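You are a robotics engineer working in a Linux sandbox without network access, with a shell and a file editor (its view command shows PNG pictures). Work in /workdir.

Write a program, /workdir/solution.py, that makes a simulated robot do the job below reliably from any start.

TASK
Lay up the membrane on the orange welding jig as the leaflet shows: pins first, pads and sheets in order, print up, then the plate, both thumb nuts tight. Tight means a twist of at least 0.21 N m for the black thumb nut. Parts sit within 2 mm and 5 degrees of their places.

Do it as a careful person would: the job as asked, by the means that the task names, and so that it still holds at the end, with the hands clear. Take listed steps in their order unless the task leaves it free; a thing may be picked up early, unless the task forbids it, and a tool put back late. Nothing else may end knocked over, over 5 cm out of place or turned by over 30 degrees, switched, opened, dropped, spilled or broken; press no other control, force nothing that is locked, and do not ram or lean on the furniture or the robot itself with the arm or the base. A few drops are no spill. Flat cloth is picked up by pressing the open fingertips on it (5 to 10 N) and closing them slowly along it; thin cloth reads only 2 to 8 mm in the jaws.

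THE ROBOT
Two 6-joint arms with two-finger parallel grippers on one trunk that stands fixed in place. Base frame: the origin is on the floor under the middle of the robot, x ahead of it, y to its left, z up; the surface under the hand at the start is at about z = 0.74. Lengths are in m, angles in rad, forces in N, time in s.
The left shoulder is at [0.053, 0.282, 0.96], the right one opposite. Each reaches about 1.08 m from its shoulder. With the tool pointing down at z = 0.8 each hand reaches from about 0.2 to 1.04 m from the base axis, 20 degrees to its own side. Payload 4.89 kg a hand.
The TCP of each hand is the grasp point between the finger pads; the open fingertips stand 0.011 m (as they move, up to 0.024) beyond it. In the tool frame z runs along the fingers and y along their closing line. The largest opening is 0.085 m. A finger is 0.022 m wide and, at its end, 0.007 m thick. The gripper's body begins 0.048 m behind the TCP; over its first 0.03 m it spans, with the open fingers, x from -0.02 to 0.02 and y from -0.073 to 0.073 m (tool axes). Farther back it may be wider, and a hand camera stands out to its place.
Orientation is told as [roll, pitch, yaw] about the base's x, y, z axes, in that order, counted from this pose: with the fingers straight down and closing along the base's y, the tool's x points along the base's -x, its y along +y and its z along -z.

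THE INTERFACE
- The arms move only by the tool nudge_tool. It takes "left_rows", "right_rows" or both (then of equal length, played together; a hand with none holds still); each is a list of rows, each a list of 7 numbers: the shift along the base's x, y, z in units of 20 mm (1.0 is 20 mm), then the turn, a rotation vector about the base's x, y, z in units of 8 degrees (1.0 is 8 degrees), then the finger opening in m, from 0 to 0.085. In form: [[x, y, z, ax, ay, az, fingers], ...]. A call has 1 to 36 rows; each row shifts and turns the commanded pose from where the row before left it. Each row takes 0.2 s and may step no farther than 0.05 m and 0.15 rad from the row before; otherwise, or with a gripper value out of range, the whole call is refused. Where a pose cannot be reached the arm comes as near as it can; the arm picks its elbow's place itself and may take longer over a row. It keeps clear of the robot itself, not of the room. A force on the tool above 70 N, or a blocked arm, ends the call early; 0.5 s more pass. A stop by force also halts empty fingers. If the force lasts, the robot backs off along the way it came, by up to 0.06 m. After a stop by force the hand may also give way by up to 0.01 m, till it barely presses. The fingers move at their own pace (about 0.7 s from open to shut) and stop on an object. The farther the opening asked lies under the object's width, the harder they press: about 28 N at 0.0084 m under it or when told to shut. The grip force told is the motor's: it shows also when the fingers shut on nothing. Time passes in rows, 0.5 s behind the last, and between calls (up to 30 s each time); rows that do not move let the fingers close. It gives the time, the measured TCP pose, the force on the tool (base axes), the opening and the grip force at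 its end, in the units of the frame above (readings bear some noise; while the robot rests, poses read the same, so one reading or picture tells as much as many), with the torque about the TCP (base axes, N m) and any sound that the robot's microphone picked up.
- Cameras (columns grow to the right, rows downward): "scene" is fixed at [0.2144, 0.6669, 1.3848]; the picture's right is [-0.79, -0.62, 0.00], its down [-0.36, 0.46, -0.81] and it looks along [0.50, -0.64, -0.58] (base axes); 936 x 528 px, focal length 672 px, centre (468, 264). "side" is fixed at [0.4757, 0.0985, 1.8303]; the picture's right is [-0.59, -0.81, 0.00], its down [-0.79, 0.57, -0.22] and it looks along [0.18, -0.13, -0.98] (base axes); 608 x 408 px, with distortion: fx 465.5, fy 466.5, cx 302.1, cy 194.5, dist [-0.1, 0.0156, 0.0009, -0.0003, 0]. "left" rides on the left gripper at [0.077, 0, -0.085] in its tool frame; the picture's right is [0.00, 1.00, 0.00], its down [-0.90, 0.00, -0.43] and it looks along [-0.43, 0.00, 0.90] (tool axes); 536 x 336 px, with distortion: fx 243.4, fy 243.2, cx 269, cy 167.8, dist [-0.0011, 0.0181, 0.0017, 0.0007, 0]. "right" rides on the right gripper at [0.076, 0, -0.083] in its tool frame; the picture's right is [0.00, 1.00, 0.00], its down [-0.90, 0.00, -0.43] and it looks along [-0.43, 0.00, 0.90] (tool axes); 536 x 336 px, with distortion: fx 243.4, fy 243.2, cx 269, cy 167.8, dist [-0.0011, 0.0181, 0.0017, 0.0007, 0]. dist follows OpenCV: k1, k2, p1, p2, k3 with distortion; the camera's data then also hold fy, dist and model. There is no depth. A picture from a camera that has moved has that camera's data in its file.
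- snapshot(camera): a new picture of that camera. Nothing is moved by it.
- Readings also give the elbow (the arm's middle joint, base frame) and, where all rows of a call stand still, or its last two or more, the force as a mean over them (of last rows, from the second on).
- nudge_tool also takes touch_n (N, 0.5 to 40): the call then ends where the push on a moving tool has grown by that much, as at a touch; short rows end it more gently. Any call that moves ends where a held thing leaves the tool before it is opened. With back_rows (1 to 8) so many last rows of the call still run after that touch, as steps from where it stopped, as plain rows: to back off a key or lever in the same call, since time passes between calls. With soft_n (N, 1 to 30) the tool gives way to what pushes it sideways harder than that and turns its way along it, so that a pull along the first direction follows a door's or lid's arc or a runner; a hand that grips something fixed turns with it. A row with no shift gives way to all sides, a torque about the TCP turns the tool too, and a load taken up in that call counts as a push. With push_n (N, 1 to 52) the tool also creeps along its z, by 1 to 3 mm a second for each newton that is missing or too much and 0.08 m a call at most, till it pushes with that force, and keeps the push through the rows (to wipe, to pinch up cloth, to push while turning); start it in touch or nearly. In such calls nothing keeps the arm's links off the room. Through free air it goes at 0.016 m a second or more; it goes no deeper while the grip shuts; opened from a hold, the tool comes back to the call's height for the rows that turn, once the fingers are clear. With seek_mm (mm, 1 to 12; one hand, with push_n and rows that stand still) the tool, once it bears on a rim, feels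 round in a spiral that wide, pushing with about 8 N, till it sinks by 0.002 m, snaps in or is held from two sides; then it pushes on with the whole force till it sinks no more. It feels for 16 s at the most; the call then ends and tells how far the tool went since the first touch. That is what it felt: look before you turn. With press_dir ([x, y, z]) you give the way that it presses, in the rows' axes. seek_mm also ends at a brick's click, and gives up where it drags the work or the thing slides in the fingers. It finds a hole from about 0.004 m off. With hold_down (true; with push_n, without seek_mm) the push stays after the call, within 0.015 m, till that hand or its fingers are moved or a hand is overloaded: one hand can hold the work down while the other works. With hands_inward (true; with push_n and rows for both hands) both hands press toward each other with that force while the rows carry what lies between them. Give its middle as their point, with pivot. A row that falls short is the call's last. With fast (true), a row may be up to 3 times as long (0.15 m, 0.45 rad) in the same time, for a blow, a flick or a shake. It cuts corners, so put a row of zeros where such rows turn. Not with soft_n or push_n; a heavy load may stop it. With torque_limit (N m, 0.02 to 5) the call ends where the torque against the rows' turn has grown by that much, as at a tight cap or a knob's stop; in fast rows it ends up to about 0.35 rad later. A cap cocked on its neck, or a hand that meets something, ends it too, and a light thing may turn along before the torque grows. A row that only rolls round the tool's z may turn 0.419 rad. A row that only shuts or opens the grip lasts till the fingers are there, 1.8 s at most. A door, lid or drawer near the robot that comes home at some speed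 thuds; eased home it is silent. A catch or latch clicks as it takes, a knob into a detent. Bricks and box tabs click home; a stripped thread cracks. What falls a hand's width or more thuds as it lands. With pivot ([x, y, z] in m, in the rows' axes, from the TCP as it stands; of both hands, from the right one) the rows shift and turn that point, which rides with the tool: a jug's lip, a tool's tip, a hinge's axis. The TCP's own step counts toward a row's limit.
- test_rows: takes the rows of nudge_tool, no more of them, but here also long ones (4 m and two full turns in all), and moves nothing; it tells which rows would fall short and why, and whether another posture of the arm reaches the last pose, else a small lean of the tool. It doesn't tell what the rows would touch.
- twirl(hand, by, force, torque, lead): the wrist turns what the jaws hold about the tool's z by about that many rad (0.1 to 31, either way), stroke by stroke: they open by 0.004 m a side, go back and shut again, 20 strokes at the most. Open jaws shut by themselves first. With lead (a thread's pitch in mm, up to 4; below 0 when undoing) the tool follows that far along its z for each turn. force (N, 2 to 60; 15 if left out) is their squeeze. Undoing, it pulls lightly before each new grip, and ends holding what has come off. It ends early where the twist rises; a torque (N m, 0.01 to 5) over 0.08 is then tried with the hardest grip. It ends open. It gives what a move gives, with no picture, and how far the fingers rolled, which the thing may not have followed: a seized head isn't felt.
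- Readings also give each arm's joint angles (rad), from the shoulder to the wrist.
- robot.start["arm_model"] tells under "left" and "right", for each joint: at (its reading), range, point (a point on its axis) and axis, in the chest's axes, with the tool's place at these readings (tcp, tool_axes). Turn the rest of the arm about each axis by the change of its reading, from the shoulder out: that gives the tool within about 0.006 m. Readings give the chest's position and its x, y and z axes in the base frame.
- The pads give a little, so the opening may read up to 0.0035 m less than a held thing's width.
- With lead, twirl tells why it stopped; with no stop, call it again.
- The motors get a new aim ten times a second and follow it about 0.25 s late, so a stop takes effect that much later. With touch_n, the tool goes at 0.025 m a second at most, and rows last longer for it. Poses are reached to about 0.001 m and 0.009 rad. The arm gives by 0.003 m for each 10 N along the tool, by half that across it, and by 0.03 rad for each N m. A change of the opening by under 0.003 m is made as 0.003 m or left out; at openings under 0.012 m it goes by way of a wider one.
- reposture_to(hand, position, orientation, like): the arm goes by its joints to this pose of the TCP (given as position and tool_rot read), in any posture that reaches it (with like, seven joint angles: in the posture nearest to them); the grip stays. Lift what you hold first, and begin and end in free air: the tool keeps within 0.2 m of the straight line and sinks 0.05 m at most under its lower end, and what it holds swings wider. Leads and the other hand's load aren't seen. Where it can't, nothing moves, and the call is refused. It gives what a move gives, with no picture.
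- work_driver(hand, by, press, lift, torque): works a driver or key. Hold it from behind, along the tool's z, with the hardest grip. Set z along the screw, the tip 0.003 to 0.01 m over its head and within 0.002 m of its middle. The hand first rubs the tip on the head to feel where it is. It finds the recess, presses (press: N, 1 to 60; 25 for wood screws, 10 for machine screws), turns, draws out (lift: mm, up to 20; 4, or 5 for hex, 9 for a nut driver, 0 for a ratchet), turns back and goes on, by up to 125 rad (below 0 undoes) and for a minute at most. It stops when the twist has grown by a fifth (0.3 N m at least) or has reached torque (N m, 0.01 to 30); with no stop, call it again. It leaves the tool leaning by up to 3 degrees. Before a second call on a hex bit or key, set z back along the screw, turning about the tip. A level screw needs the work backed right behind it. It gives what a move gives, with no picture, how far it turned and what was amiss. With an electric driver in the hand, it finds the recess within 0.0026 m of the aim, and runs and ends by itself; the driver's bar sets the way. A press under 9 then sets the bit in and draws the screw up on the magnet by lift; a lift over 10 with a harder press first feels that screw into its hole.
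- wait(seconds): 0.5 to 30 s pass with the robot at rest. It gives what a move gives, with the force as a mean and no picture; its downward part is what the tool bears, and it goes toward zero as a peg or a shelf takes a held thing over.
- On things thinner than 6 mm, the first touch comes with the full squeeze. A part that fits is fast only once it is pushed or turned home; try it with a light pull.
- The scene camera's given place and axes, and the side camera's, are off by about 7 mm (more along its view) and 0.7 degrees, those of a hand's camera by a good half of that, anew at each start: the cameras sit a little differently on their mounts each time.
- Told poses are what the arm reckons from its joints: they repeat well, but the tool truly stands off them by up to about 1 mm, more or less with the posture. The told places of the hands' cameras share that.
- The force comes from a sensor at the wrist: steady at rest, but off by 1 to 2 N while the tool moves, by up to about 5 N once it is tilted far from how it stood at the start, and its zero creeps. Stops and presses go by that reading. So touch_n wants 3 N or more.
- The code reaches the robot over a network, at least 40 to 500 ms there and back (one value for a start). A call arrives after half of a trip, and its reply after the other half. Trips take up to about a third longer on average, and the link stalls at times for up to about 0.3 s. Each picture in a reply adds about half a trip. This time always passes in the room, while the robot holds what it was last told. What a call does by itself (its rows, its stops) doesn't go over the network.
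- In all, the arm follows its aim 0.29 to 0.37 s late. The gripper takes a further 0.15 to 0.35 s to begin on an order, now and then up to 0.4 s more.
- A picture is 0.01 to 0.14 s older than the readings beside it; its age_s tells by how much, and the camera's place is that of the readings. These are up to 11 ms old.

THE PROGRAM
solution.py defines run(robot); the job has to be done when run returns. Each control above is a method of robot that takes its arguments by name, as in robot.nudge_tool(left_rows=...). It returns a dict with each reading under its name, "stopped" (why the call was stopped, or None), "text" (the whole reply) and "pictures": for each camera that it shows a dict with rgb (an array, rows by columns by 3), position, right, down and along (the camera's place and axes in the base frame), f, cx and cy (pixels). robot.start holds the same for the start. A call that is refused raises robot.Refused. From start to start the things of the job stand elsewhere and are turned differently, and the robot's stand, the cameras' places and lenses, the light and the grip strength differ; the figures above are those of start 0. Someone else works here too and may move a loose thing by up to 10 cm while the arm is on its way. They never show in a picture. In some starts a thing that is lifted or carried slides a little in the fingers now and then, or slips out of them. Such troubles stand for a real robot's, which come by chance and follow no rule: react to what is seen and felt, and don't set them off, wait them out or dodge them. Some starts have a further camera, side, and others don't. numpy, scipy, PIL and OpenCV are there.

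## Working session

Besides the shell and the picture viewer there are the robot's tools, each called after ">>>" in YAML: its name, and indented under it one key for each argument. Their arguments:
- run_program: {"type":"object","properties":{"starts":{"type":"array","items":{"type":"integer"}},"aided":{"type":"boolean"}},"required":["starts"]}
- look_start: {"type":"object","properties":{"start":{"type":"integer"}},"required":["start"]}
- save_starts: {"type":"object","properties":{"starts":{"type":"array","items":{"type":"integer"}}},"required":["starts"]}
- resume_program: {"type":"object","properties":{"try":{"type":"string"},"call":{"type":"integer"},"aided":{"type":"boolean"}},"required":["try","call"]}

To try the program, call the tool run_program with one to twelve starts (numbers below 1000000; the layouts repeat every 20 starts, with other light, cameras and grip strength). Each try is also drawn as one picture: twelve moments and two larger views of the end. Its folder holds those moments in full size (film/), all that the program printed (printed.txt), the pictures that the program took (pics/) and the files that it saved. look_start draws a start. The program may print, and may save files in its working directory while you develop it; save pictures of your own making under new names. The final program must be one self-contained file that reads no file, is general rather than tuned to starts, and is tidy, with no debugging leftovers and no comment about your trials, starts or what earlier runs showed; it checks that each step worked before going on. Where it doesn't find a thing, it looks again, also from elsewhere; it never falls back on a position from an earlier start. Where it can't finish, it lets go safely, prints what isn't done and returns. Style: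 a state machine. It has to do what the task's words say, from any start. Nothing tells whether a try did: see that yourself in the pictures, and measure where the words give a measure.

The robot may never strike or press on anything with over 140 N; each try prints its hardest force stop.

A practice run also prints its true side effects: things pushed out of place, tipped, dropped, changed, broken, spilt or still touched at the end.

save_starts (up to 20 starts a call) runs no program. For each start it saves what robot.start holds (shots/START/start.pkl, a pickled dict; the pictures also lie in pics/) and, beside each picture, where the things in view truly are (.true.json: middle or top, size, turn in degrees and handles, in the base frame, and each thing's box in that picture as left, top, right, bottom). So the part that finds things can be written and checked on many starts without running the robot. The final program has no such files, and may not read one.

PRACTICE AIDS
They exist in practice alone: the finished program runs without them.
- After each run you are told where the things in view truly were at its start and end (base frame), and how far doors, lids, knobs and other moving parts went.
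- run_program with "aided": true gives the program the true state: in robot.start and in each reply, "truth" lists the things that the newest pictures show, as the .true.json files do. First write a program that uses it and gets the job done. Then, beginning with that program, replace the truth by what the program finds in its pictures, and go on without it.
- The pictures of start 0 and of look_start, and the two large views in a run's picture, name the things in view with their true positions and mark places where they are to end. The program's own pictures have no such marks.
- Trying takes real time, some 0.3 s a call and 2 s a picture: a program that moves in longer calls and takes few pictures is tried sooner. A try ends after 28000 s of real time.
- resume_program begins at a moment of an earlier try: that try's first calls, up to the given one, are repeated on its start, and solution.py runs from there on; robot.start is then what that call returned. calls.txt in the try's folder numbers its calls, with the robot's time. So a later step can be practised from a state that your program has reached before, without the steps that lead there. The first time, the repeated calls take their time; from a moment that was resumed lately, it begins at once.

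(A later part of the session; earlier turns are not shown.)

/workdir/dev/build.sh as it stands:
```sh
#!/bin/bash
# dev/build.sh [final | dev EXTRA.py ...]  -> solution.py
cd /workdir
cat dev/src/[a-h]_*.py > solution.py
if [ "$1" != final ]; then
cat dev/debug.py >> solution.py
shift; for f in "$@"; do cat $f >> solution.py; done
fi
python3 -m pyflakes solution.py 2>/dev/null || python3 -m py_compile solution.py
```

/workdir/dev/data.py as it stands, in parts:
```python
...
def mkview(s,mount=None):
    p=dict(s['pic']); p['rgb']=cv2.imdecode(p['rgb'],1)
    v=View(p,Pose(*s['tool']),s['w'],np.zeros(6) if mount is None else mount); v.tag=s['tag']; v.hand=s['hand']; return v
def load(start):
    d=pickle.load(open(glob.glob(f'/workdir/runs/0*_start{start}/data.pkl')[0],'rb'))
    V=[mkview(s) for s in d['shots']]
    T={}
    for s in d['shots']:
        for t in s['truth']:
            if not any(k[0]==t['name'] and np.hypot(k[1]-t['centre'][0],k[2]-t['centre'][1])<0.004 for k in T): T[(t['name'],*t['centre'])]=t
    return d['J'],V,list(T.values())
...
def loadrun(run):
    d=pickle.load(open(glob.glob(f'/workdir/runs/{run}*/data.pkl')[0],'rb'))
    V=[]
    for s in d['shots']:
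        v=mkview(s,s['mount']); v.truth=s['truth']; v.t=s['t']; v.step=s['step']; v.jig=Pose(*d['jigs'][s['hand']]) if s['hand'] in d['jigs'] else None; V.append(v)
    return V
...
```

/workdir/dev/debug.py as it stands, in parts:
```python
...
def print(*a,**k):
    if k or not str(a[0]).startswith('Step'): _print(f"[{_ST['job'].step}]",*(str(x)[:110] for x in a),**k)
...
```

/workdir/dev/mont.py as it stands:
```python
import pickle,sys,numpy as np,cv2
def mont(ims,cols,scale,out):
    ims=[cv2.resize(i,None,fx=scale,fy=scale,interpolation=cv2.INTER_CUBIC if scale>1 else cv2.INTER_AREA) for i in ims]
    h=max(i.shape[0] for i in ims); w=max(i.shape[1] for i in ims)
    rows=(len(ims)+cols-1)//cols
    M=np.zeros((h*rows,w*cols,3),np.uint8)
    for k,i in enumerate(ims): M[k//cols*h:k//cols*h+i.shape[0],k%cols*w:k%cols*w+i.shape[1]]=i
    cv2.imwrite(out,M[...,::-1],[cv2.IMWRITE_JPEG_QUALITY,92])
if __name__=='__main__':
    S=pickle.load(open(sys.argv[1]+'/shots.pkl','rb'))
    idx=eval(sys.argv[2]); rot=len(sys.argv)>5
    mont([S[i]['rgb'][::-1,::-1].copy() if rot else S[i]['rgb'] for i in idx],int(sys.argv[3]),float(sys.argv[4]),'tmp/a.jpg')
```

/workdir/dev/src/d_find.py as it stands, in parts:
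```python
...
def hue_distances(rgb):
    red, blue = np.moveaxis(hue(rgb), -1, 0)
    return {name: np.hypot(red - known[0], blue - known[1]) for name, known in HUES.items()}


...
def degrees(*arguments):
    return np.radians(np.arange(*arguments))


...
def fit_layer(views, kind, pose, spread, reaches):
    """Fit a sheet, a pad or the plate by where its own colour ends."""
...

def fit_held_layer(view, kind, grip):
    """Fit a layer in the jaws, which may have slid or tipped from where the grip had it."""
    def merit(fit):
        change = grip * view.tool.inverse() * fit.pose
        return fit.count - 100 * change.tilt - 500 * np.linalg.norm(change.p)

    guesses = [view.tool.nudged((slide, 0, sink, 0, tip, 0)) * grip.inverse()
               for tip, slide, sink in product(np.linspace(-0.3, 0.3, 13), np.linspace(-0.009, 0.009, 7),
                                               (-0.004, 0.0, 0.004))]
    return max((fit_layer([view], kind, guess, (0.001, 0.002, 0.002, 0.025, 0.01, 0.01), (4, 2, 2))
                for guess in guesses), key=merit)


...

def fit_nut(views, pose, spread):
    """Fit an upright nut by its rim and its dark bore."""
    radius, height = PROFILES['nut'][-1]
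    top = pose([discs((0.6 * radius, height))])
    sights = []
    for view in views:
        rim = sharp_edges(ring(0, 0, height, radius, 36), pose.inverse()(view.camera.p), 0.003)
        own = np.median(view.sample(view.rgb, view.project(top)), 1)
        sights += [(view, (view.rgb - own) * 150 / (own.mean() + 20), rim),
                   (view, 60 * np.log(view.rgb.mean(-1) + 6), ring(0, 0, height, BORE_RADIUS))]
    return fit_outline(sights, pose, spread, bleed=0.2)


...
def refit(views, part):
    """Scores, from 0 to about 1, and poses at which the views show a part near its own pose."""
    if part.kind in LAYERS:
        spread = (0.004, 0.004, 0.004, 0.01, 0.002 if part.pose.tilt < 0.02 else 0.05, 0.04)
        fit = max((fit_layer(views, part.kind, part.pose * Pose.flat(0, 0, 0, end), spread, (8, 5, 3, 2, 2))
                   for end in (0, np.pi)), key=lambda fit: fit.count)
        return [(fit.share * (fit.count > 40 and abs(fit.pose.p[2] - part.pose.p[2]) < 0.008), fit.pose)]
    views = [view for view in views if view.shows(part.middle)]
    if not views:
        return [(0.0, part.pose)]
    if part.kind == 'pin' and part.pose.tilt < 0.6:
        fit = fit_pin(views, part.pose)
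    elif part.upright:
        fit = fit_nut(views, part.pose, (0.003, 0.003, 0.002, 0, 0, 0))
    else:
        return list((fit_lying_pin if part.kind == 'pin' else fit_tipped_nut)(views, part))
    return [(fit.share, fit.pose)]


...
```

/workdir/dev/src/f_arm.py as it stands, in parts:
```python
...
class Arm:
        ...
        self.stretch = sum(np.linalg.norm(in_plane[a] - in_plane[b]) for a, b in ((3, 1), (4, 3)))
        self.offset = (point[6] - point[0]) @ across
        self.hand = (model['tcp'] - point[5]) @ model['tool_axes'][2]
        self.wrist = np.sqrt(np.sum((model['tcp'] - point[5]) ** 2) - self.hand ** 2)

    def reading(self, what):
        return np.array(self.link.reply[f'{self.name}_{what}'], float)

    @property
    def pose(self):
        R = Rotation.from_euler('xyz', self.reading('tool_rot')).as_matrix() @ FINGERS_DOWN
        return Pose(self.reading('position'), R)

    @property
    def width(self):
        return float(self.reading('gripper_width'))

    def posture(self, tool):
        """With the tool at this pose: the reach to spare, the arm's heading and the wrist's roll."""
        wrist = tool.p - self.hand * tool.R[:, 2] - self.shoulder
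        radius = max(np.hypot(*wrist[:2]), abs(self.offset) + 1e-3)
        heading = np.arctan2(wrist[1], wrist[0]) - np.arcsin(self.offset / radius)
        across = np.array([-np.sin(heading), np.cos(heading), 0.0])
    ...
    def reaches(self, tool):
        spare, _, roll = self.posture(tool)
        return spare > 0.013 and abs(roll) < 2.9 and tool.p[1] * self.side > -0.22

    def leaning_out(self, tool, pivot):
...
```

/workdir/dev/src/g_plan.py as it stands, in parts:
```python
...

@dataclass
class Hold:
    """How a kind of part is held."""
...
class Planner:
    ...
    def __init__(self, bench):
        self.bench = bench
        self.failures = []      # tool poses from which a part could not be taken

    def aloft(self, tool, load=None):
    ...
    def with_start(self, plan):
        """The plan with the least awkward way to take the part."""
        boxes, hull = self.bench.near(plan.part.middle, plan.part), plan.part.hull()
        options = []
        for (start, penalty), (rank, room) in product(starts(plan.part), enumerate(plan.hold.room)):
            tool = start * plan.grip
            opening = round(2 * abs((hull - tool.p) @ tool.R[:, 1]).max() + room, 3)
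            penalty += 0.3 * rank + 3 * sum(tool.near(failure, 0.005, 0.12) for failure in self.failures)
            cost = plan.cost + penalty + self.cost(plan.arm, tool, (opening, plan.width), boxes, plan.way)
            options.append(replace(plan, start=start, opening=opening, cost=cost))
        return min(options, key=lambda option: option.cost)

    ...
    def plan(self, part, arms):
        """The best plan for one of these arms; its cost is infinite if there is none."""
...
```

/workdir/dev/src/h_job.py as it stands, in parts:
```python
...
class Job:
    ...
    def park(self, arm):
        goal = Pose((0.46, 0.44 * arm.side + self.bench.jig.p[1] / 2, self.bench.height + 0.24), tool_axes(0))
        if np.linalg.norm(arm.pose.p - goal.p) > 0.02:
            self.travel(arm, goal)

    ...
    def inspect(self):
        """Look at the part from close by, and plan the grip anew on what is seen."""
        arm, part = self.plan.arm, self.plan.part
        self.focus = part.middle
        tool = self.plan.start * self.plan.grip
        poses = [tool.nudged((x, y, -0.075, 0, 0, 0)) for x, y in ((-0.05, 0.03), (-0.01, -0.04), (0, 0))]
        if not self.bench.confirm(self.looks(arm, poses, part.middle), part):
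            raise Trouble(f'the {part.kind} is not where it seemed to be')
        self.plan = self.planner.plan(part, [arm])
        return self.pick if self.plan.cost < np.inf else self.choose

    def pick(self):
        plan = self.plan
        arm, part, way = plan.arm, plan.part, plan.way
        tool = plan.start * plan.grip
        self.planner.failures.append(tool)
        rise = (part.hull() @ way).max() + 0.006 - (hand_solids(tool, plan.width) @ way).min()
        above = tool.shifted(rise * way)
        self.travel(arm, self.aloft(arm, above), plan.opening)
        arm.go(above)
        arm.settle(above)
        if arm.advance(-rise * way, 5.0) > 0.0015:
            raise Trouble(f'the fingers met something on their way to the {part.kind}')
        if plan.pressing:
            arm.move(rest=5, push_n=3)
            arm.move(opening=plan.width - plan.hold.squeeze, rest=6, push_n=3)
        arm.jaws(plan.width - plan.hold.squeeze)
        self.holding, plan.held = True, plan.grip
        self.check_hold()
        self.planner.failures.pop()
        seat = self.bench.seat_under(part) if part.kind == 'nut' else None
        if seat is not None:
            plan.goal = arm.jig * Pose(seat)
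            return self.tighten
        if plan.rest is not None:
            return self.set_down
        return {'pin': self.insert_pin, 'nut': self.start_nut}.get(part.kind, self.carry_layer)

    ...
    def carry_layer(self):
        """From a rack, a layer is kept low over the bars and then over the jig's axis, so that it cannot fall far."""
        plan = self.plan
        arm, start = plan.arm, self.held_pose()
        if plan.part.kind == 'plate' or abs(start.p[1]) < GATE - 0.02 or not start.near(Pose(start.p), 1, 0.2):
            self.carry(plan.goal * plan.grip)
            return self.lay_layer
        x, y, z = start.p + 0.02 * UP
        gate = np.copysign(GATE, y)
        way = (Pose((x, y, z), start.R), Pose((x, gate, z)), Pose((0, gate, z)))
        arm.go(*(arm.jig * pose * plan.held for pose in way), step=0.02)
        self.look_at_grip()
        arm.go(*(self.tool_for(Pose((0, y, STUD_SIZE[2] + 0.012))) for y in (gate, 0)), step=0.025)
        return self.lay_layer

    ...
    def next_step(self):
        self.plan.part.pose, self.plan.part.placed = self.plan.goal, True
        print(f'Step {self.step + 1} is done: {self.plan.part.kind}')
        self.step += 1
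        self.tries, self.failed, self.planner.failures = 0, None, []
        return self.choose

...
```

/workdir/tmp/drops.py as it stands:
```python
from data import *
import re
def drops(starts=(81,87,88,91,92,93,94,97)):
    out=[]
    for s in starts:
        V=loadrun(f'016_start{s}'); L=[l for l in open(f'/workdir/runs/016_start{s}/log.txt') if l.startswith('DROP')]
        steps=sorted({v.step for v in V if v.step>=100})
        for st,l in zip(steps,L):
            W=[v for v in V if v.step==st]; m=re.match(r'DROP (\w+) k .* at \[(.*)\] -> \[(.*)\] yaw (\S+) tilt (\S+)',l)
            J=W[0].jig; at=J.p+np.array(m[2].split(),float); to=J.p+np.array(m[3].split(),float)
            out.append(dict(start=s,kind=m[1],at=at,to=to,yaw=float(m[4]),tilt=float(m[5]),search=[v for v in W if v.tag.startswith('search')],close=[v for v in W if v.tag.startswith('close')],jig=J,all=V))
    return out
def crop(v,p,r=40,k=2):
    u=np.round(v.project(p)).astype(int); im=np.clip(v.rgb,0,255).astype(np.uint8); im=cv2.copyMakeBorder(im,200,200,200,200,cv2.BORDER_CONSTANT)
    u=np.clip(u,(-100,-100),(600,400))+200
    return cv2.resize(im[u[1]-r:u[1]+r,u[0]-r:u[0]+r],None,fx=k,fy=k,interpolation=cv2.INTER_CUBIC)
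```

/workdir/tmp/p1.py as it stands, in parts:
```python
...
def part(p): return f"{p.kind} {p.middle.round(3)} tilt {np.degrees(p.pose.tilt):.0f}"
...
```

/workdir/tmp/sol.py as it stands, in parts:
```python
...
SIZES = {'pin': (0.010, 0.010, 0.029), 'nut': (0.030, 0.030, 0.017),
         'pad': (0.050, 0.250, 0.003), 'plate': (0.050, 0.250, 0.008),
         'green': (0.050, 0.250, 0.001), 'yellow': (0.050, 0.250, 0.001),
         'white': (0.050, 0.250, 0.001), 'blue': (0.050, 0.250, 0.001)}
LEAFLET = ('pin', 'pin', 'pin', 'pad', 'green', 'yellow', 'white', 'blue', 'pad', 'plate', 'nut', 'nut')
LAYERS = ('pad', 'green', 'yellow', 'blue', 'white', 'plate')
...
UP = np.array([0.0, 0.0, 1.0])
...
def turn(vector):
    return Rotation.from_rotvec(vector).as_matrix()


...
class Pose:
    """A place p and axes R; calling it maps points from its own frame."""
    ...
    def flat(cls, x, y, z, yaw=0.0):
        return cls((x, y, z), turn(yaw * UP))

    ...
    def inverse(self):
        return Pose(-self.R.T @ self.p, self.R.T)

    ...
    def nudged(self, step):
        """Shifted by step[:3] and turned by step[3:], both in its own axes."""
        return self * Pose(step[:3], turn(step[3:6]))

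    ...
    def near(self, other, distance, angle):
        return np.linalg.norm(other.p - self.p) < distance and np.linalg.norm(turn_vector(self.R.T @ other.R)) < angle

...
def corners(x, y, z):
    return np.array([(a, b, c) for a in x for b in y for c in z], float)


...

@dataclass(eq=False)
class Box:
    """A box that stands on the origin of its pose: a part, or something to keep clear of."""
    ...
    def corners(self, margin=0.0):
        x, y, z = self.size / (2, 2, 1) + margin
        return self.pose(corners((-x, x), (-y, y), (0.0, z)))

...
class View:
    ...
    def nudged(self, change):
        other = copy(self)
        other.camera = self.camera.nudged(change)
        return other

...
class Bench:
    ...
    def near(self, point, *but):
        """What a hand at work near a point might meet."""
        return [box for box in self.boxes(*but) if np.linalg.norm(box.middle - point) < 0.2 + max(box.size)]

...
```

```bash
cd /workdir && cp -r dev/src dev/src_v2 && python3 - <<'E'
import re
def sub(f,a,b):
    s=open(f).read(); assert s.count(a)==1,(f,a,s.count(a)); open(f,'w').write(s.replace(a,b))
f='dev/src/d_find.py'
s=open(f).read()
a=s[s.index('def fit_held_layer'):s.index('def fit_nut(')]
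sub(f,a,'''def lengthwise(pose, step):
    """The pose, slid along its length either way: a layer's long edges fit at each of these."""
    return [pose * Pose((0, y, 0)) for y in np.arange(-0.054, 0.055, step)]


def fit_held_layer(view, kind, grip):
    """Fit a layer in the jaws, which may have slid or tipped from where the grip had it."""
    def merit(fit):
        change = grip * view.tool.inverse() * fit.pose
        return fit.count - 100 * change.tilt - 500 * min(np.linalg.norm(change.p), 0.01)

    def best(guesses):
        spread = (0.001, 0.002, 0.002, 0.025, 0.01, 0.01)
        return max((fit_layer([view], kind, guess, spread, (4, 2, 2)) for guess in guesses), key=merit)

    fit = best(view.tool.nudged((slide, 0, sink, 0, tip, 0)) * grip.inverse()
               for tip, slide, sink in product(np.linspace(-0.3, 0.3, 13), (-0.004, 0.0, 0.004), (-0.004, 0.0, 0.004)))
    return best(lengthwise(fit.pose, 0.003))


def fit_resting_layer(views, part):
    """Fit a layer near a pose, either way round."""
    spread = (0.004, 0.004, 0.004, 0.01, 0.002 if part.pose.tilt < 0.02 else 0.05, 0.04)

    def best(guesses):
        return max((fit_layer(views, part.kind, guess * Pose.flat(0, 0, 0, end), spread, (8, 5, 3, 2, 2))
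                    for guess, end in product(guesses, (0, np.pi))), key=lambda fit: fit.count)

    fit = best([part.pose])
    return best(lengthwise(fit.pose, 0.009)) if 0.3 < fit.share < 0.7 else fit


def shows_on_top(view, kind, under, pose):
    """Whether the plain ends of a layer at this pose have its colour rather than that of the one under it."""
    colours = view.colours(pose([corners((-0.018, -0.012, 0.012, 0.018), (-0.12, -0.1, 0.1, 0.12), (0,))]))
    out_of_glare = colours[np.argsort(colours.min(1))[:8]]
    distance = hue_distances(out_of_glare)
    own, other = (distance.get(name, distance['grey']) for name in (kind, under))
    return np.sum(own < other) > max(3, 0.7 * len(own))


''')
sub(f,'''        spread = (0.004, 0.004, 0.004, 0.01, 0.002 if part.pose.tilt < 0.02 else 0.05, 0.04)
        fit = max((fit_layer(views, part.kind, part.pose * Pose.flat(0, 0, 0, end), spread, (8, 5, 3, 2, 2))
                   for end in (0, np.pi)), key=lambda fit: fit.count)
''','''        fit = fit_resting_layer(views, part)
''')
f='dev/src/f_arm.py'
sub(f,'''        return spare > 0.013 and abs(roll) < 2.9 and tool.p[1] * self.side > -0.22
''','''        on_own_side = np.all(tool([(0, 0, 0), (0, 0, -self.hand)])[:, 1] * self.side > -0.22)
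        return spare > 0.013 and abs(roll) < 2.9 and on_own_side
''')
f='dev/src/g_plan.py'
sub(f,'''@dataclass
class Plan:''','''@dataclass(eq=False)
class Plan:''')
sub(f,"        self.failures = []      # tool poses from which a part could not be taken\n","        self.failures = set()   # plans that did not work in this step\n")
sub(f,'''            penalty += 0.3 * rank + 3 * sum(tool.near(failure, 0.005, 0.12) for failure in self.failures)
''','''            penalty += 0.3 * rank + sum(0.5 * (failure.arm is plan.arm) + 3 * tool.near(failure.tool, 0.005, 0.12)
                                        for failure in self.failures)
''')
sub(f,'''    @property
    def way(self):''','''    @property
    def tool(self):
        """The tool's pose as it takes the part."""
        return self.start * self.grip

    @property
    def way(self):''')
f='dev/src/h_job.py'
sub(f,"0.44 * arm.side","0.47 * arm.side")
sub(f,'''        tool = self.plan.start * self.plan.grip
        poses = [tool.nudged(''','''        poses = [self.plan.tool.nudged(''')
sub(f,'''        arm, part, way = plan.arm, plan.part, plan.way
        tool = plan.start * plan.grip
        self.planner.failures.append(tool)
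''','''        arm, part, way, tool = plan.arm, plan.part, plan.way, plan.tool
''')
sub(f,"        self.planner.failures.pop()\n","")
sub(f,"0, None, []","0, None, set()")
sub(f,'''        plan = self.plan
        if self.holding:
            plan.arm.jaws''','''        plan = self.plan
        if plan and plan.start:
            self.planner.failures.add(plan)
        if self.holding:
            plan.arm.jaws''')
sub(f,"start.p + 0.02 * UP","start.p + 0.03 * UP")
sub(f,"STUD_SIZE[2] + 0.012))) for","STUD_SIZE[2] + 0.026))) for")
E
cat > tmp/v2.py <<'E'
from data import *
import time
rng=np.random.default_rng(0)
for run in sys.argv[1:]:
    d=pickle.load(open(f'/workdir/runs/{run}/data.pkl','rb')); out=[]
    for s in d['shots']:
        kind=LEAFLET[s['step']]
        if s['held'] is None or kind not in LAYERS: continue
        v=mkview(s,s['mount']); held=Pose(*s['held'])
        T=[t for t in s['truth'] if kind in t['name']]
        if not T: continue
        row=[]
        for slide,tip in ((0,0),(rng.uniform(-.04,.04),rng.uniform(-.12,.12))):
            h=Pose((0,slide,0))*held*Pose(R=turn((0,tip,0)))
            t0=time.time(); f=fit_held_layer(v,kind,h); m=Box(kind,f.pose).middle
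            t=min(T,key=lambda t:np.linalg.norm(m-t['centre'])); e=(m-t['centre'])*1000
            row.append((round(f.share,2),e.round(1),round(np.degrees(f.pose.tilt)-t['tilt'],1)))
        bad=any(abs(r[1]).max()>2.2 or abs(r[2])>1.5 or r[0]<.6 for r in row)
        out.append(row[0][0])
        if bad: print(run,kind,s['tag'],row)
    print(run,len(out),min(out),round(time.time()-t0,2))
E
tmp/py tmp/v2.py 018_start103 018_start105 018_start106 018_start53 017_start3
```

```text
018_start103 29 0.76 1.09
018_start105 blue carry_layer [(np.float64(0.89), array([-0.9,  0.7,  0. ]), np.float64(0.1)), (np.float64(0.28), array([-0.9, -7.7,  4.2]), np.float64(13.0))]
018_start105 plate lay_layer [(np.float64(0.8), array([-1.2,  0.3, -0.8]), np.float64(-1.5)), (np.float64(0.76), array([-1.1, 26.8, -0.2]), np.float64(-1.4))]
018_start105 plate lay_layer [(np.float64(0.92), array([-1.1, -0.1, -0.2]), np.float64(-1.9)), (np.float64(0.93), array([-1.1, -0.1, -0.2]), np.float64(-1.9))]
018_start105 plate lay_layer [(np.float64(0.85), array([-1.9,  0.8, -0.8]), np.float64(-1.7)), (np.float64(0.78), array([-1.9, 27.2, -0.6]), np.float64(-1.7))]
018_start105 28 0.72 1.14
018_start106 green lay_layer [(np.float64(0.87), array([-0. ,  0.1, -0.1]), np.float64(0.6)), (np.float64(0.51), array([ 0.1, -0.1, -9.6]), np.float64(5.5))]
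018_start106 green lay_layer [(np.float64(0.9), array([-0.7,  0.1, -0.5]), np.float64(0.2)), (np.float64(0.5), array([-0.4, -0. , -8.5]), np.float64(4.9))]
018_start106 blue carry_layer [(np.float64(0.91), array([ 0.3,  0.6, -0. ]), np.float64(0.1)), (np.float64(0.54), array([ 0.3,  0.5, -7. ]), np.float64(4.2))]
018_start106 blue lay_layer [(np.float64(0.9), array([ 0.3,  1. , -0.1]), np.float64(0.2)), (np.float64(0.59), array([ 0.4,  1.2, -6.9]), np.float64(4.6))]
018_start106 34 0.81 1.17
018_start53 green carry_layer [(np.float64(0.91), array([ 0.7,  1.1, -0.5]), np.float64(0.3)), (np.float64(0.47), array([  0.9,   0.4, -10.2]), np.float64(7.0))]
018_start53 green lay_layer [(np.float64(0.89), array([ 1. ,  0.4, -0.6]), np.float64(0.2)), (np.float64(0.54), array([ 0.9, -0. , -9.3]), np.float64(5.5))]
018_start53 blue carry_layer [(np.float64(0.81), array([ 0.8, -0.6,  0. ]), np.float64(0.4)), (np.float64(0.61), array([-0.2, -0.6, -3.5]), np.float64(2.4))]
018_start53 blue lay_layer [(np.float64(0.9), array([ 0.9, -0.3,  0.4]), np.float64(0.2)), (np.float64(0.26), array([ 0.6, 27.9, -1.4]), np.float64(14.2))]
018_start53 29 0.63 1.02Traceback (most recent call last):
  File "/workdir/tmp/v2.py", line 5, in <module>
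    d=pickle.load(open(f'/workdir/runs/{run}/data.pkl','rb')); out=[]
                  ~~~~^^^^^^^^^^^^^^^^^^^^^^^^^^^^^^^^^^^^^^
FileNotFoundError: [Errno 2] No such file or directory: '/workdir/runs/017_start3/data.pkl'
```

```bash
cd /workdir && python3 - <<'E'
f='dev/src/d_find.py'
s=open(f).read()
a=s[s.index('def fit_held_layer'):s.index('def fit_resting_layer(')]
s=s.replace(a,'''def fit_held_layer(view, kind, grip):
    """Fit a layer in the jaws, which may have slid or tipped from where the grip had it."""
    def merit(fit):
        change = grip * view.tool.inverse() * fit.pose
        return 100 * fit.share + 0.3 * fit.count - 100 * change.tilt - 500 * min(np.linalg.norm(change.p), 0.01)

    def best(guesses):
        spread = (0.001, 0.002, 0.002, 0.025, 0.01, 0.01)
        fits = [fit_layer([view], kind, guess, spread, (4, 2, 2)) for guess in guesses]
        return max(fits, key=lambda fit: merit(fit) - 100 * (fit.count < 30))

    tools = [view.tool.nudged((slide, 0, sink, 0, tip, 0))
             for tip, slide, sink in product(np.linspace(-0.3, 0.3, 13), (-0.004, 0.0, 0.004), (-0.004, 0.0, 0.004))]
    for holds in ([grip.inverse()], lengthwise(grip.inverse(), 0.018)):
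        fit = best(lengthwise(best(tool * hold for tool, hold in product(tools, holds)).pose, 0.003))
        if fit.share > 0.7:
            break
    return fit


''')
open(f,'w').write(s)
E
tmp/py tmp/v2.py 018_start103 018_start105 018_start106 018_start53 | sed 's/np.float64//g; s/array//g'
```

```text
018_start103 29 0.76 1.33
018_start105 plate lay_layer [((0.92), ([-1.1, -0.1, -0.2]), (-1.9)), ((0.92), ([-1.1, -0.1, -0.1]), (-1.8))]
018_start105 plate lay_layer [((0.85), ([-1.9,  0.8, -0.8]), (-1.7)), ((0.83), ([ -2. , -19.9,  -0.8]), (-1.7))]
018_start105 28 0.72 1.26
018_start106 blue carry_layer [((0.91), ([ 0.3,  0.6, -0. ]), (0.1)), ((0.77), ([ -0.2, -80.2,  -6. ]), (0.3))]
018_start106 34 0.81 1.24
018_start53 pad lay_layer [((0.67), ([ 1.2,  1.1, -0.6]), (0.3)), ((0.72), ([  1.6, -43.9,  -0.6]), (0.2))]
018_start53 pad lay_layer [((0.67), ([ 1.1,  1.2, -0.2]), (0.6)), ((0.74), ([  1. , -43.9,  -0.4]), (0.1))]
018_start53 pad lay_layer [((0.67), ([-0.1,  1.5,  0. ]), (0.6)), ((0.76), ([  0.3, -41.4,   0.6]), (0.5))]
018_start53 yellow lay_layer [((0.79), ([ 0.4, -0.9, -1.2]), (-0.6)), ((0.79), ([ 0.5, -0.9, -2.9]), (-0.2))]
018_start53 blue carry_layer [((0.81), ([ 0.8, -0.6,  0. ]), (0.4)), ((0.73), ([  0.2, -55.4,  -4.7]), (0.3))]
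018_start53 29 0.63 1.15
```

```bash
cd /workdir && python3 - <<'E'
f='dev/src/d_find.py'
s=open(f).read()
a=s[s.index('def fit_held_layer'):s.index('def fit_resting_layer(')]
s=s.replace(a,'''def fit_held_layer(view, kind, grip):
    """Fit a layer in the jaws, which may have slid or tipped from where the grip had it."""
    def merit(fit):
        change = grip * view.tool.inverse() * fit.pose
        return fit.count - 100 * change.tilt - 700 * min(np.linalg.norm(change.p), 0.012)

    def best(guesses):
        spread = (0.001, 0.002, 0.002, 0.025, 0.01, 0.01)
        return max((fit_layer([view], kind, guess, spread, (4, 2, 2)) for guess in guesses), key=merit)

    tools = [view.tool.nudged((slide, 0, sink, 0, tip, 0))
             for tip, slide, sink in product(np.linspace(-0.3, 0.3, 13), (-0.004, 0.0, 0.004), (-0.004, 0.0, 0.004))]
    for holds in ([grip.inverse()], lengthwise(grip.inverse(), 0.018)):
        fit = best(lengthwise(best(tool * hold for tool, hold in product(tools, holds)).pose, 0.003))
        if fit.share > 0.62:
            break
    return fit


''')
open(f,'w').write(s)
E
tmp/py tmp/v2.py 018_start103 018_start105 018_start106 018_start53 | sed 's/np.float64//g; s/array//g'
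```

```text
018_start103 29 0.76 1.21
018_start105 plate lay_layer [((0.8), ([-1.2,  0.3, -0.8]), (-1.5)), ((0.76), ([-1.1, 26.8, -0.2]), (-1.4))]
018_start105 plate lay_layer [((0.92), ([-1.1, -0.1, -0.2]), (-1.9)), ((0.93), ([-1.1, -0.1, -0.2]), (-1.9))]
018_start105 plate lay_layer [((0.85), ([-1.9,  0.8, -0.8]), (-1.7)), ((0.78), ([-1.9, 27.2, -0.6]), (-1.7))]
018_start105 28 0.72 1.23
018_start106 34 0.81 1.3
018_start53 yellow lay_layer [((0.79), ([ 0.4, -0.9, -1.2]), (-0.6)), ((0.79), ([ 0.5, -0.9, -2.9]), (-0.2))]
018_start53 29 0.63 1.28
```

```bash
cd /workdir && cat > tmp/v3.py <<'E'
from data import *
for run in sys.argv[1:]:
    V=loadrun(run); out=[]
    for v in V:
        if v.tag=='check_layer':
            k=LEAFLET[v.step]; z=0.028+sum(SIZES[x][2] for x in LEAFLET[3:v.step+1]); top=v.jig*Pose((0,0,z))
            out.append((k,bool(shows_on_top(v,k,LEAFLET[v.step-1],top)),bool(shows_on_top(v,LEAFLET[v.step+1],k,top)) if k!='plate' else None))
    print(run,out)
E
tmp/py tmp/v3.py 018_start103 018_start105 018_start106 018_start53; cat tmp/p1.py; time tmp/py tmp/u7.py 2>&1 | tail -20 | cut -c1-200
```

```text
018_start103 [('green', True, False), ('yellow', True, False), ('white', True, False), ('blue', True, False), ('plate', True, None)]
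018_start105 [('green', True, False), ('yellow', True, False), ('white', True, False), ('blue', True, False), ('plate', True, None)]
018_start106 [('green', True, False), ('yellow', True, False), ('white', True, False), ('blue', True, False), ('plate', True, None)]
018_start53 [('green', True, False), ('yellow', True, False), ('white', True, False), ('blue', True, False), ('blue', True, False), ('plate', True, None)]
from u7 import *
import sys,types
def arms(jig,s=0):
    st=pickle.load(open(f'/workdir/shots/{s}/start.pkl','rb')); link=Link(types.SimpleNamespace(start=st))
    A=[Arm(link,'left'),Arm(link,'right')]
    for a in A: a.jig=jig
    return A
def part(p): return f"{p.kind} {p.middle.round(3)} tilt {np.degrees(p.pose.tilt):.0f}"
def desc(p):
    if p.grip is None: return f"{part(p.part)} NO GRIP"
    t=p.start*p.grip; g=p.goal*p.grip
    return f"{part(p.part)} {p.arm.name} c{p.cost:.1f} o{p.opening:.3f}{' PRESS' if p.pressing else ''} g{(p.grip.p*1000).round()} ang{np.degrees(split_axes(t.R)).round()} -> {'seat' if p.rest is None else f'rest{p.rest:.1f}'} {p.goal.p.round(3)} ang{np.degrees(split_axes(g.R)).round()}"
def cached(s):
    fn=f'/workdir/tmp/b2_{s}.pkl'
    if not os.path.exists(fn):
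        J,V,T=loadc(s); b=first(V); b.first_views=[]; pickle.dump(b,open(fn,'wb'))
    return pickle.load(open(fn,'rb'))
if __name__=='__main__':
  for s in map(int,sys.argv[1:]):
    b=cached(s); A=arms(b.jig,s%20); P=Planner(b); print('start',s)
    for kind in LEAFLET:
        if not b.of_kind(kind): print('   none',kind); continue
        for k in range(4):
            t=time.time(); plans=[P.plan(p,A) for p in b.of_kind(kind)]; p=min(plans,key=lambda p:p.cost+100*b.undisturbed(p.part))
            if p.cost>2.2 or time.time()-t>4 or s==20: print('  ',desc(p),f'{time.time()-t:.1f}s')
            if p.cost==np.inf: break
            p.part.pose=p.goal
            if p.rest is None: p.part.placed=True; break
20 34s 18 missing [] pa:1.76/1.3 pa:1.70/0.8 gr:1.64/1.0 ye:1.71/1.0 bl:1.57/1.2 wh:1.55/1.5 pl:1.83/2.0 nu:1.73/1.3 nu:1.66/0.8 pi:1.70/2.1 pi:1.68/2.1 pi:1.62/1.6 | rej [('pin', 1.02, np.float64(185
21 31s 18 missing [] pa:1.72/1.0 pa:1.69/1.5 gr:1.57/1.5 ye:1.67/1.4 bl:1.60/1.1 wh:1.54/1.5 pl:1.68/1.5 nu:1.94/1.2 nu:1.73/0.8 pi:1.65/2.1 pi:1.60/2.2 pi:1.36/1.1 | rej [('pin', 1.0, np.float64(36.0
22 31s 18 missing [] pa:1.73/1.0 pa:1.73/1.6 gr:1.66/1.5 ye:1.69/0.9 bl:1.60/1.4 wh:1.48/1.8 pl:1.64/1.3 nu:1.99/1.5 nu:1.54/0.7 pi:1.61/1.7 pi:1.32/2.1 pi:1.26/0.4 | rej [('pin', 0.93, np.float64(133
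23 33s 18 missing [] pa:1.75/1.8 pa:1.73/1.3 gr:1.61/2.3 ye:1.70/1.3 bl:1.66/1.3 wh:1.47/2.0 pl:1.84/1.8 nu:1.83/1.2 nu:1.82/1.4 pi:1.73/1.2 pi:1.70/1.0 pi:1.65/1.9 | rej [('pin', 0.96, np.float64(122
24 39s 18 missing [] pa:1.62/1.0 pa:1.60/1.8 gr:1.61/1.0 ye:1.50/2.0 bl:1.54/1.9 wh:1.37/1.1 pl:1.39/1.0 nu:1.84/1.0 nu:1.48/1.1 pi:1.72/2.0 pi:1.39/1.5 pi:1.30/1.5 | rej [('pin', 1.0, np.float64(148.
25 30s 18 missing [] pa:1.64/1.2 pa:1.57/1.9 gr:1.45/1.4 ye:1.60/1.8 bl:1.44/1.9 wh:1.30/1.3 pl:1.46/0.7 nu:1.76/1.6 nu:1.41/1.3 pi:1.59/0.7 pi:1.50/0.5 pi:1.48/1.0 | rej [('pin', 0.87, np.float64(113
26 30s 18 missing [] pa:1.73/1.0 pa:1.72/0.9 gr:1.62/0.7 ye:1.70/1.4 bl:1.68/1.2 wh:1.49/0.9 pl:1.79/0.5 nu:1.91/0.4 nu:1.34/0.8 pi:1.73/0.9 pi:1.65/1.0 pi:1.59/0.4 | rej []
27 30s 18 missing [] pa:1.64/1.3 pa:1.63/1.5 gr:1.61/0.9 ye:1.63/1.4 bl:1.61/1.4 wh:1.35/1.3 pl:1.71/1.5 nu:1.79/1.4 nu:1.73/0.7 pi:1.69/1.2 pi:1.47/1.2 pi:1.23/1.0 | rej [('pin', 0.93, np.float64(152
28 30s 18 missing [] pa:1.68/1.7 pa:1.68/1.2 gr:1.58/0.8 ye:1.67/1.3 bl:1.60/1.6 wh:1.45/1.2 pl:1.77/1.3 nu:1.77/1.2 nu:1.54/2.8 pi:1.59/1.9 piL:1.38/0.9 pi:1.19/2.9 | rej [('pin', 0.98, np.float64(13
29 29s 18 missing [] pa:1.70/1.6 pa:1.66/1.3 gr:1.65/1.6 ye:1.65/1.3 bl:1.61/1.1 wh:1.52/1.7 pl:1.75/1.8 nu:1.84/0.4 nu:1.54/0.9 pi:1.68/2.0 pi:1.48/2.3 pi:1.25/2.2 | rej [('pin', 0.93, np.float64(120
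30 29s 18 missing [] pa:1.68/1.5 pa:1.65/1.3 gr:1.62/1.3 ye:1.71/1.2 bl:1.59/1.3 wh:1.51/1.5 pl:1.71/1.2 nu:1.70/0.7 nu:1.63/0.7 pi:1.68/1.5 pi:1.45/1.5 piL:1.38/1.1 | rej [('pin', 0.9, np.float64(77.
31 29s 18 missing [] pa:1.74/2.2 pa:1.71/1.4 gr:1.63/1.7 ye:1.72/2.3 bl:1.70/2.0 wh:1.47/1.8 pl:1.83/0.9 nu:1.98/1.3 nu:1.80/1.5 pi:1.63/1.4 pi:1.48/1.0 pi:1.42/0.9 | rej [('pin', 0.9, np.float64(135.
32 28s 18 missing [] pa:1.74/1.2 pa:1.69/1.5 gr:1.67/1.1 ye:1.69/1.3 bl:1.60/1.5 wh:1.48/1.5 pl:1.81/0.5 nu:1.90/0.3 nu:1.76/0.8 pi:1.79/1.1 pi:1.65/0.5 pi:1.30/1.0 | rej [('pin', 0.95, np.float64(164
34 30s 18 missing [] pa:1.72/1.4 pa:1.69/1.2 gr:1.63/1.1 ye:1.67/1.2 bl:1.62/1.2 wh:1.50/1.6 pl:1.70/2.3 nu:1.89/2.1 nu:1.79/1.6 pi:1.68/1.1 pi:1.68/1.6 pi:1.59/1.2 | rej [('pin', 0.89, np.float64(165
36 26s 18 missing ['nut'] pa:1.77/1.4 pa:1.70/1.8 gr:1.56/1.7 ye:1.70/1.7 bl:1.63/1.8 wh:1.53/1.6 pl:1.83/1.6 nu:1.81/1.5 pi:1.59/1.9 pi:1.47/2.1 pi:1.31/1.9 | rej [('pin', 0.91, np.float64(157.0))]
50 25s 18 missing [] pa:1.70/2.1 pa:1.68/1.9 gr:1.53/1.8 ye:1.63/1.8 bl:1.62/2.2 wh:1.38/1.9 pl:1.59/1.6 nu:1.58/2.2 nu:1.51/2.5 pi:1.70/1.1 piL:1.37/1.8 pi:1.33/0.6 | rej []
real	8m6.136s
user	8m4.249s
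sys	0m2.956s
```

```bash
cd /workdir && echo "_DROP['rate']={'pin':0.2,'nut':0.4,'plate':0.4,'pad':0.35,'sheet':0.4}" > dev/inj1.py && dev/build.sh dev dev/inj1.py && (tmp/py tmp/p1.py 28 30 25 26 > tmp/p1.out 2>&1 &) ; sleep 150; cut -c1-200 tmp/p1.out
```

```text
start 28
   pin [0.694 0.051 0.745] tilt 90 left c18.2 o0.024 g[-0. 21. 29.] ang[ 20. -16.  43.] -> rest0.0 [0.49  0.047 0.74 ] ang[-30. -22. -38.] 0.9s
start 30
   pin [0.844 0.203 0.745] tilt 90 left c21.2 o0.024 g[-0. 20. 12.] ang[1. 0. 0.] -> rest1.6 [0.64  0.212 0.745] ang[-90.   0.   0.] 0.8s
   pin [0.64  0.197 0.745] tilt 90 left c12.5 o0.024 g[-0. 21. 29.] ang[-90.  46.  -0.] -> rest0.0 [0.64  0.197 0.74 ] ang[  0.  -0. -44.] 0.9s
   plate [0.94  0.135 0.745] tilt 0 left c2.3 o0.064 g[ 0.  2. 25.] ang[ 89. -20.   0.] -> seat [0.77  0.117 0.778] ang[ 90. -20.  -0.] 0.5s
start 25
   plate [0.887 0.054 0.743] tilt 0 left c2.6 o0.065 g[ 0.  4. 24.] ang[ 96. -12.   1.] -> seat [0.719 0.068 0.778] ang[ 90. -11.  -0.] 0.8s
   nut [1.096 0.224 0.749] tilt 0 left c13.6 o0.044 g[-0. -9. 26.] ang[150. -23. -40.] -> rest0.0 [0.589 0.148 0.74 ] ang[ 0.  0. 46.] 0.6s
start 26
   pin [ 0.88  -0.033  0.758] tilt 0 right c11.6 o0.024 g[-0. -4. 37.] ang[-110.   11.   -4.] -> rest0.0 [ 0.64  -0.033  0.74 ] ang[30. -6. 10.] 2.3s
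   pin [0.968 0.098 0.755] tilt 0 left c12.3 o0.024 g[-0. -7. 38.] ang[-170.    3.  -20.] -> rest0.0 [0.64  0.047 0.74 ] ang[-30.  10.  17.] 0.9s
   plate [ 0.944 -0.077  0.744] tilt 0 right c2.5 o0.064 g[-0. -3. 25.] ang[-95.  29.  -3.] -> seat [ 0.77  -0.033  0.778] ang[-90.  29.  -0.] 0.5s
   nut [0.977 0.14  0.749] tilt 0 left c12.2 o0.044 g[-0. -6. 28.] ang[150. -10. -17.] -> rest0.0 [0.64  0.047 0.74 ] ang[-30.  10.  17.] 0.9s
```

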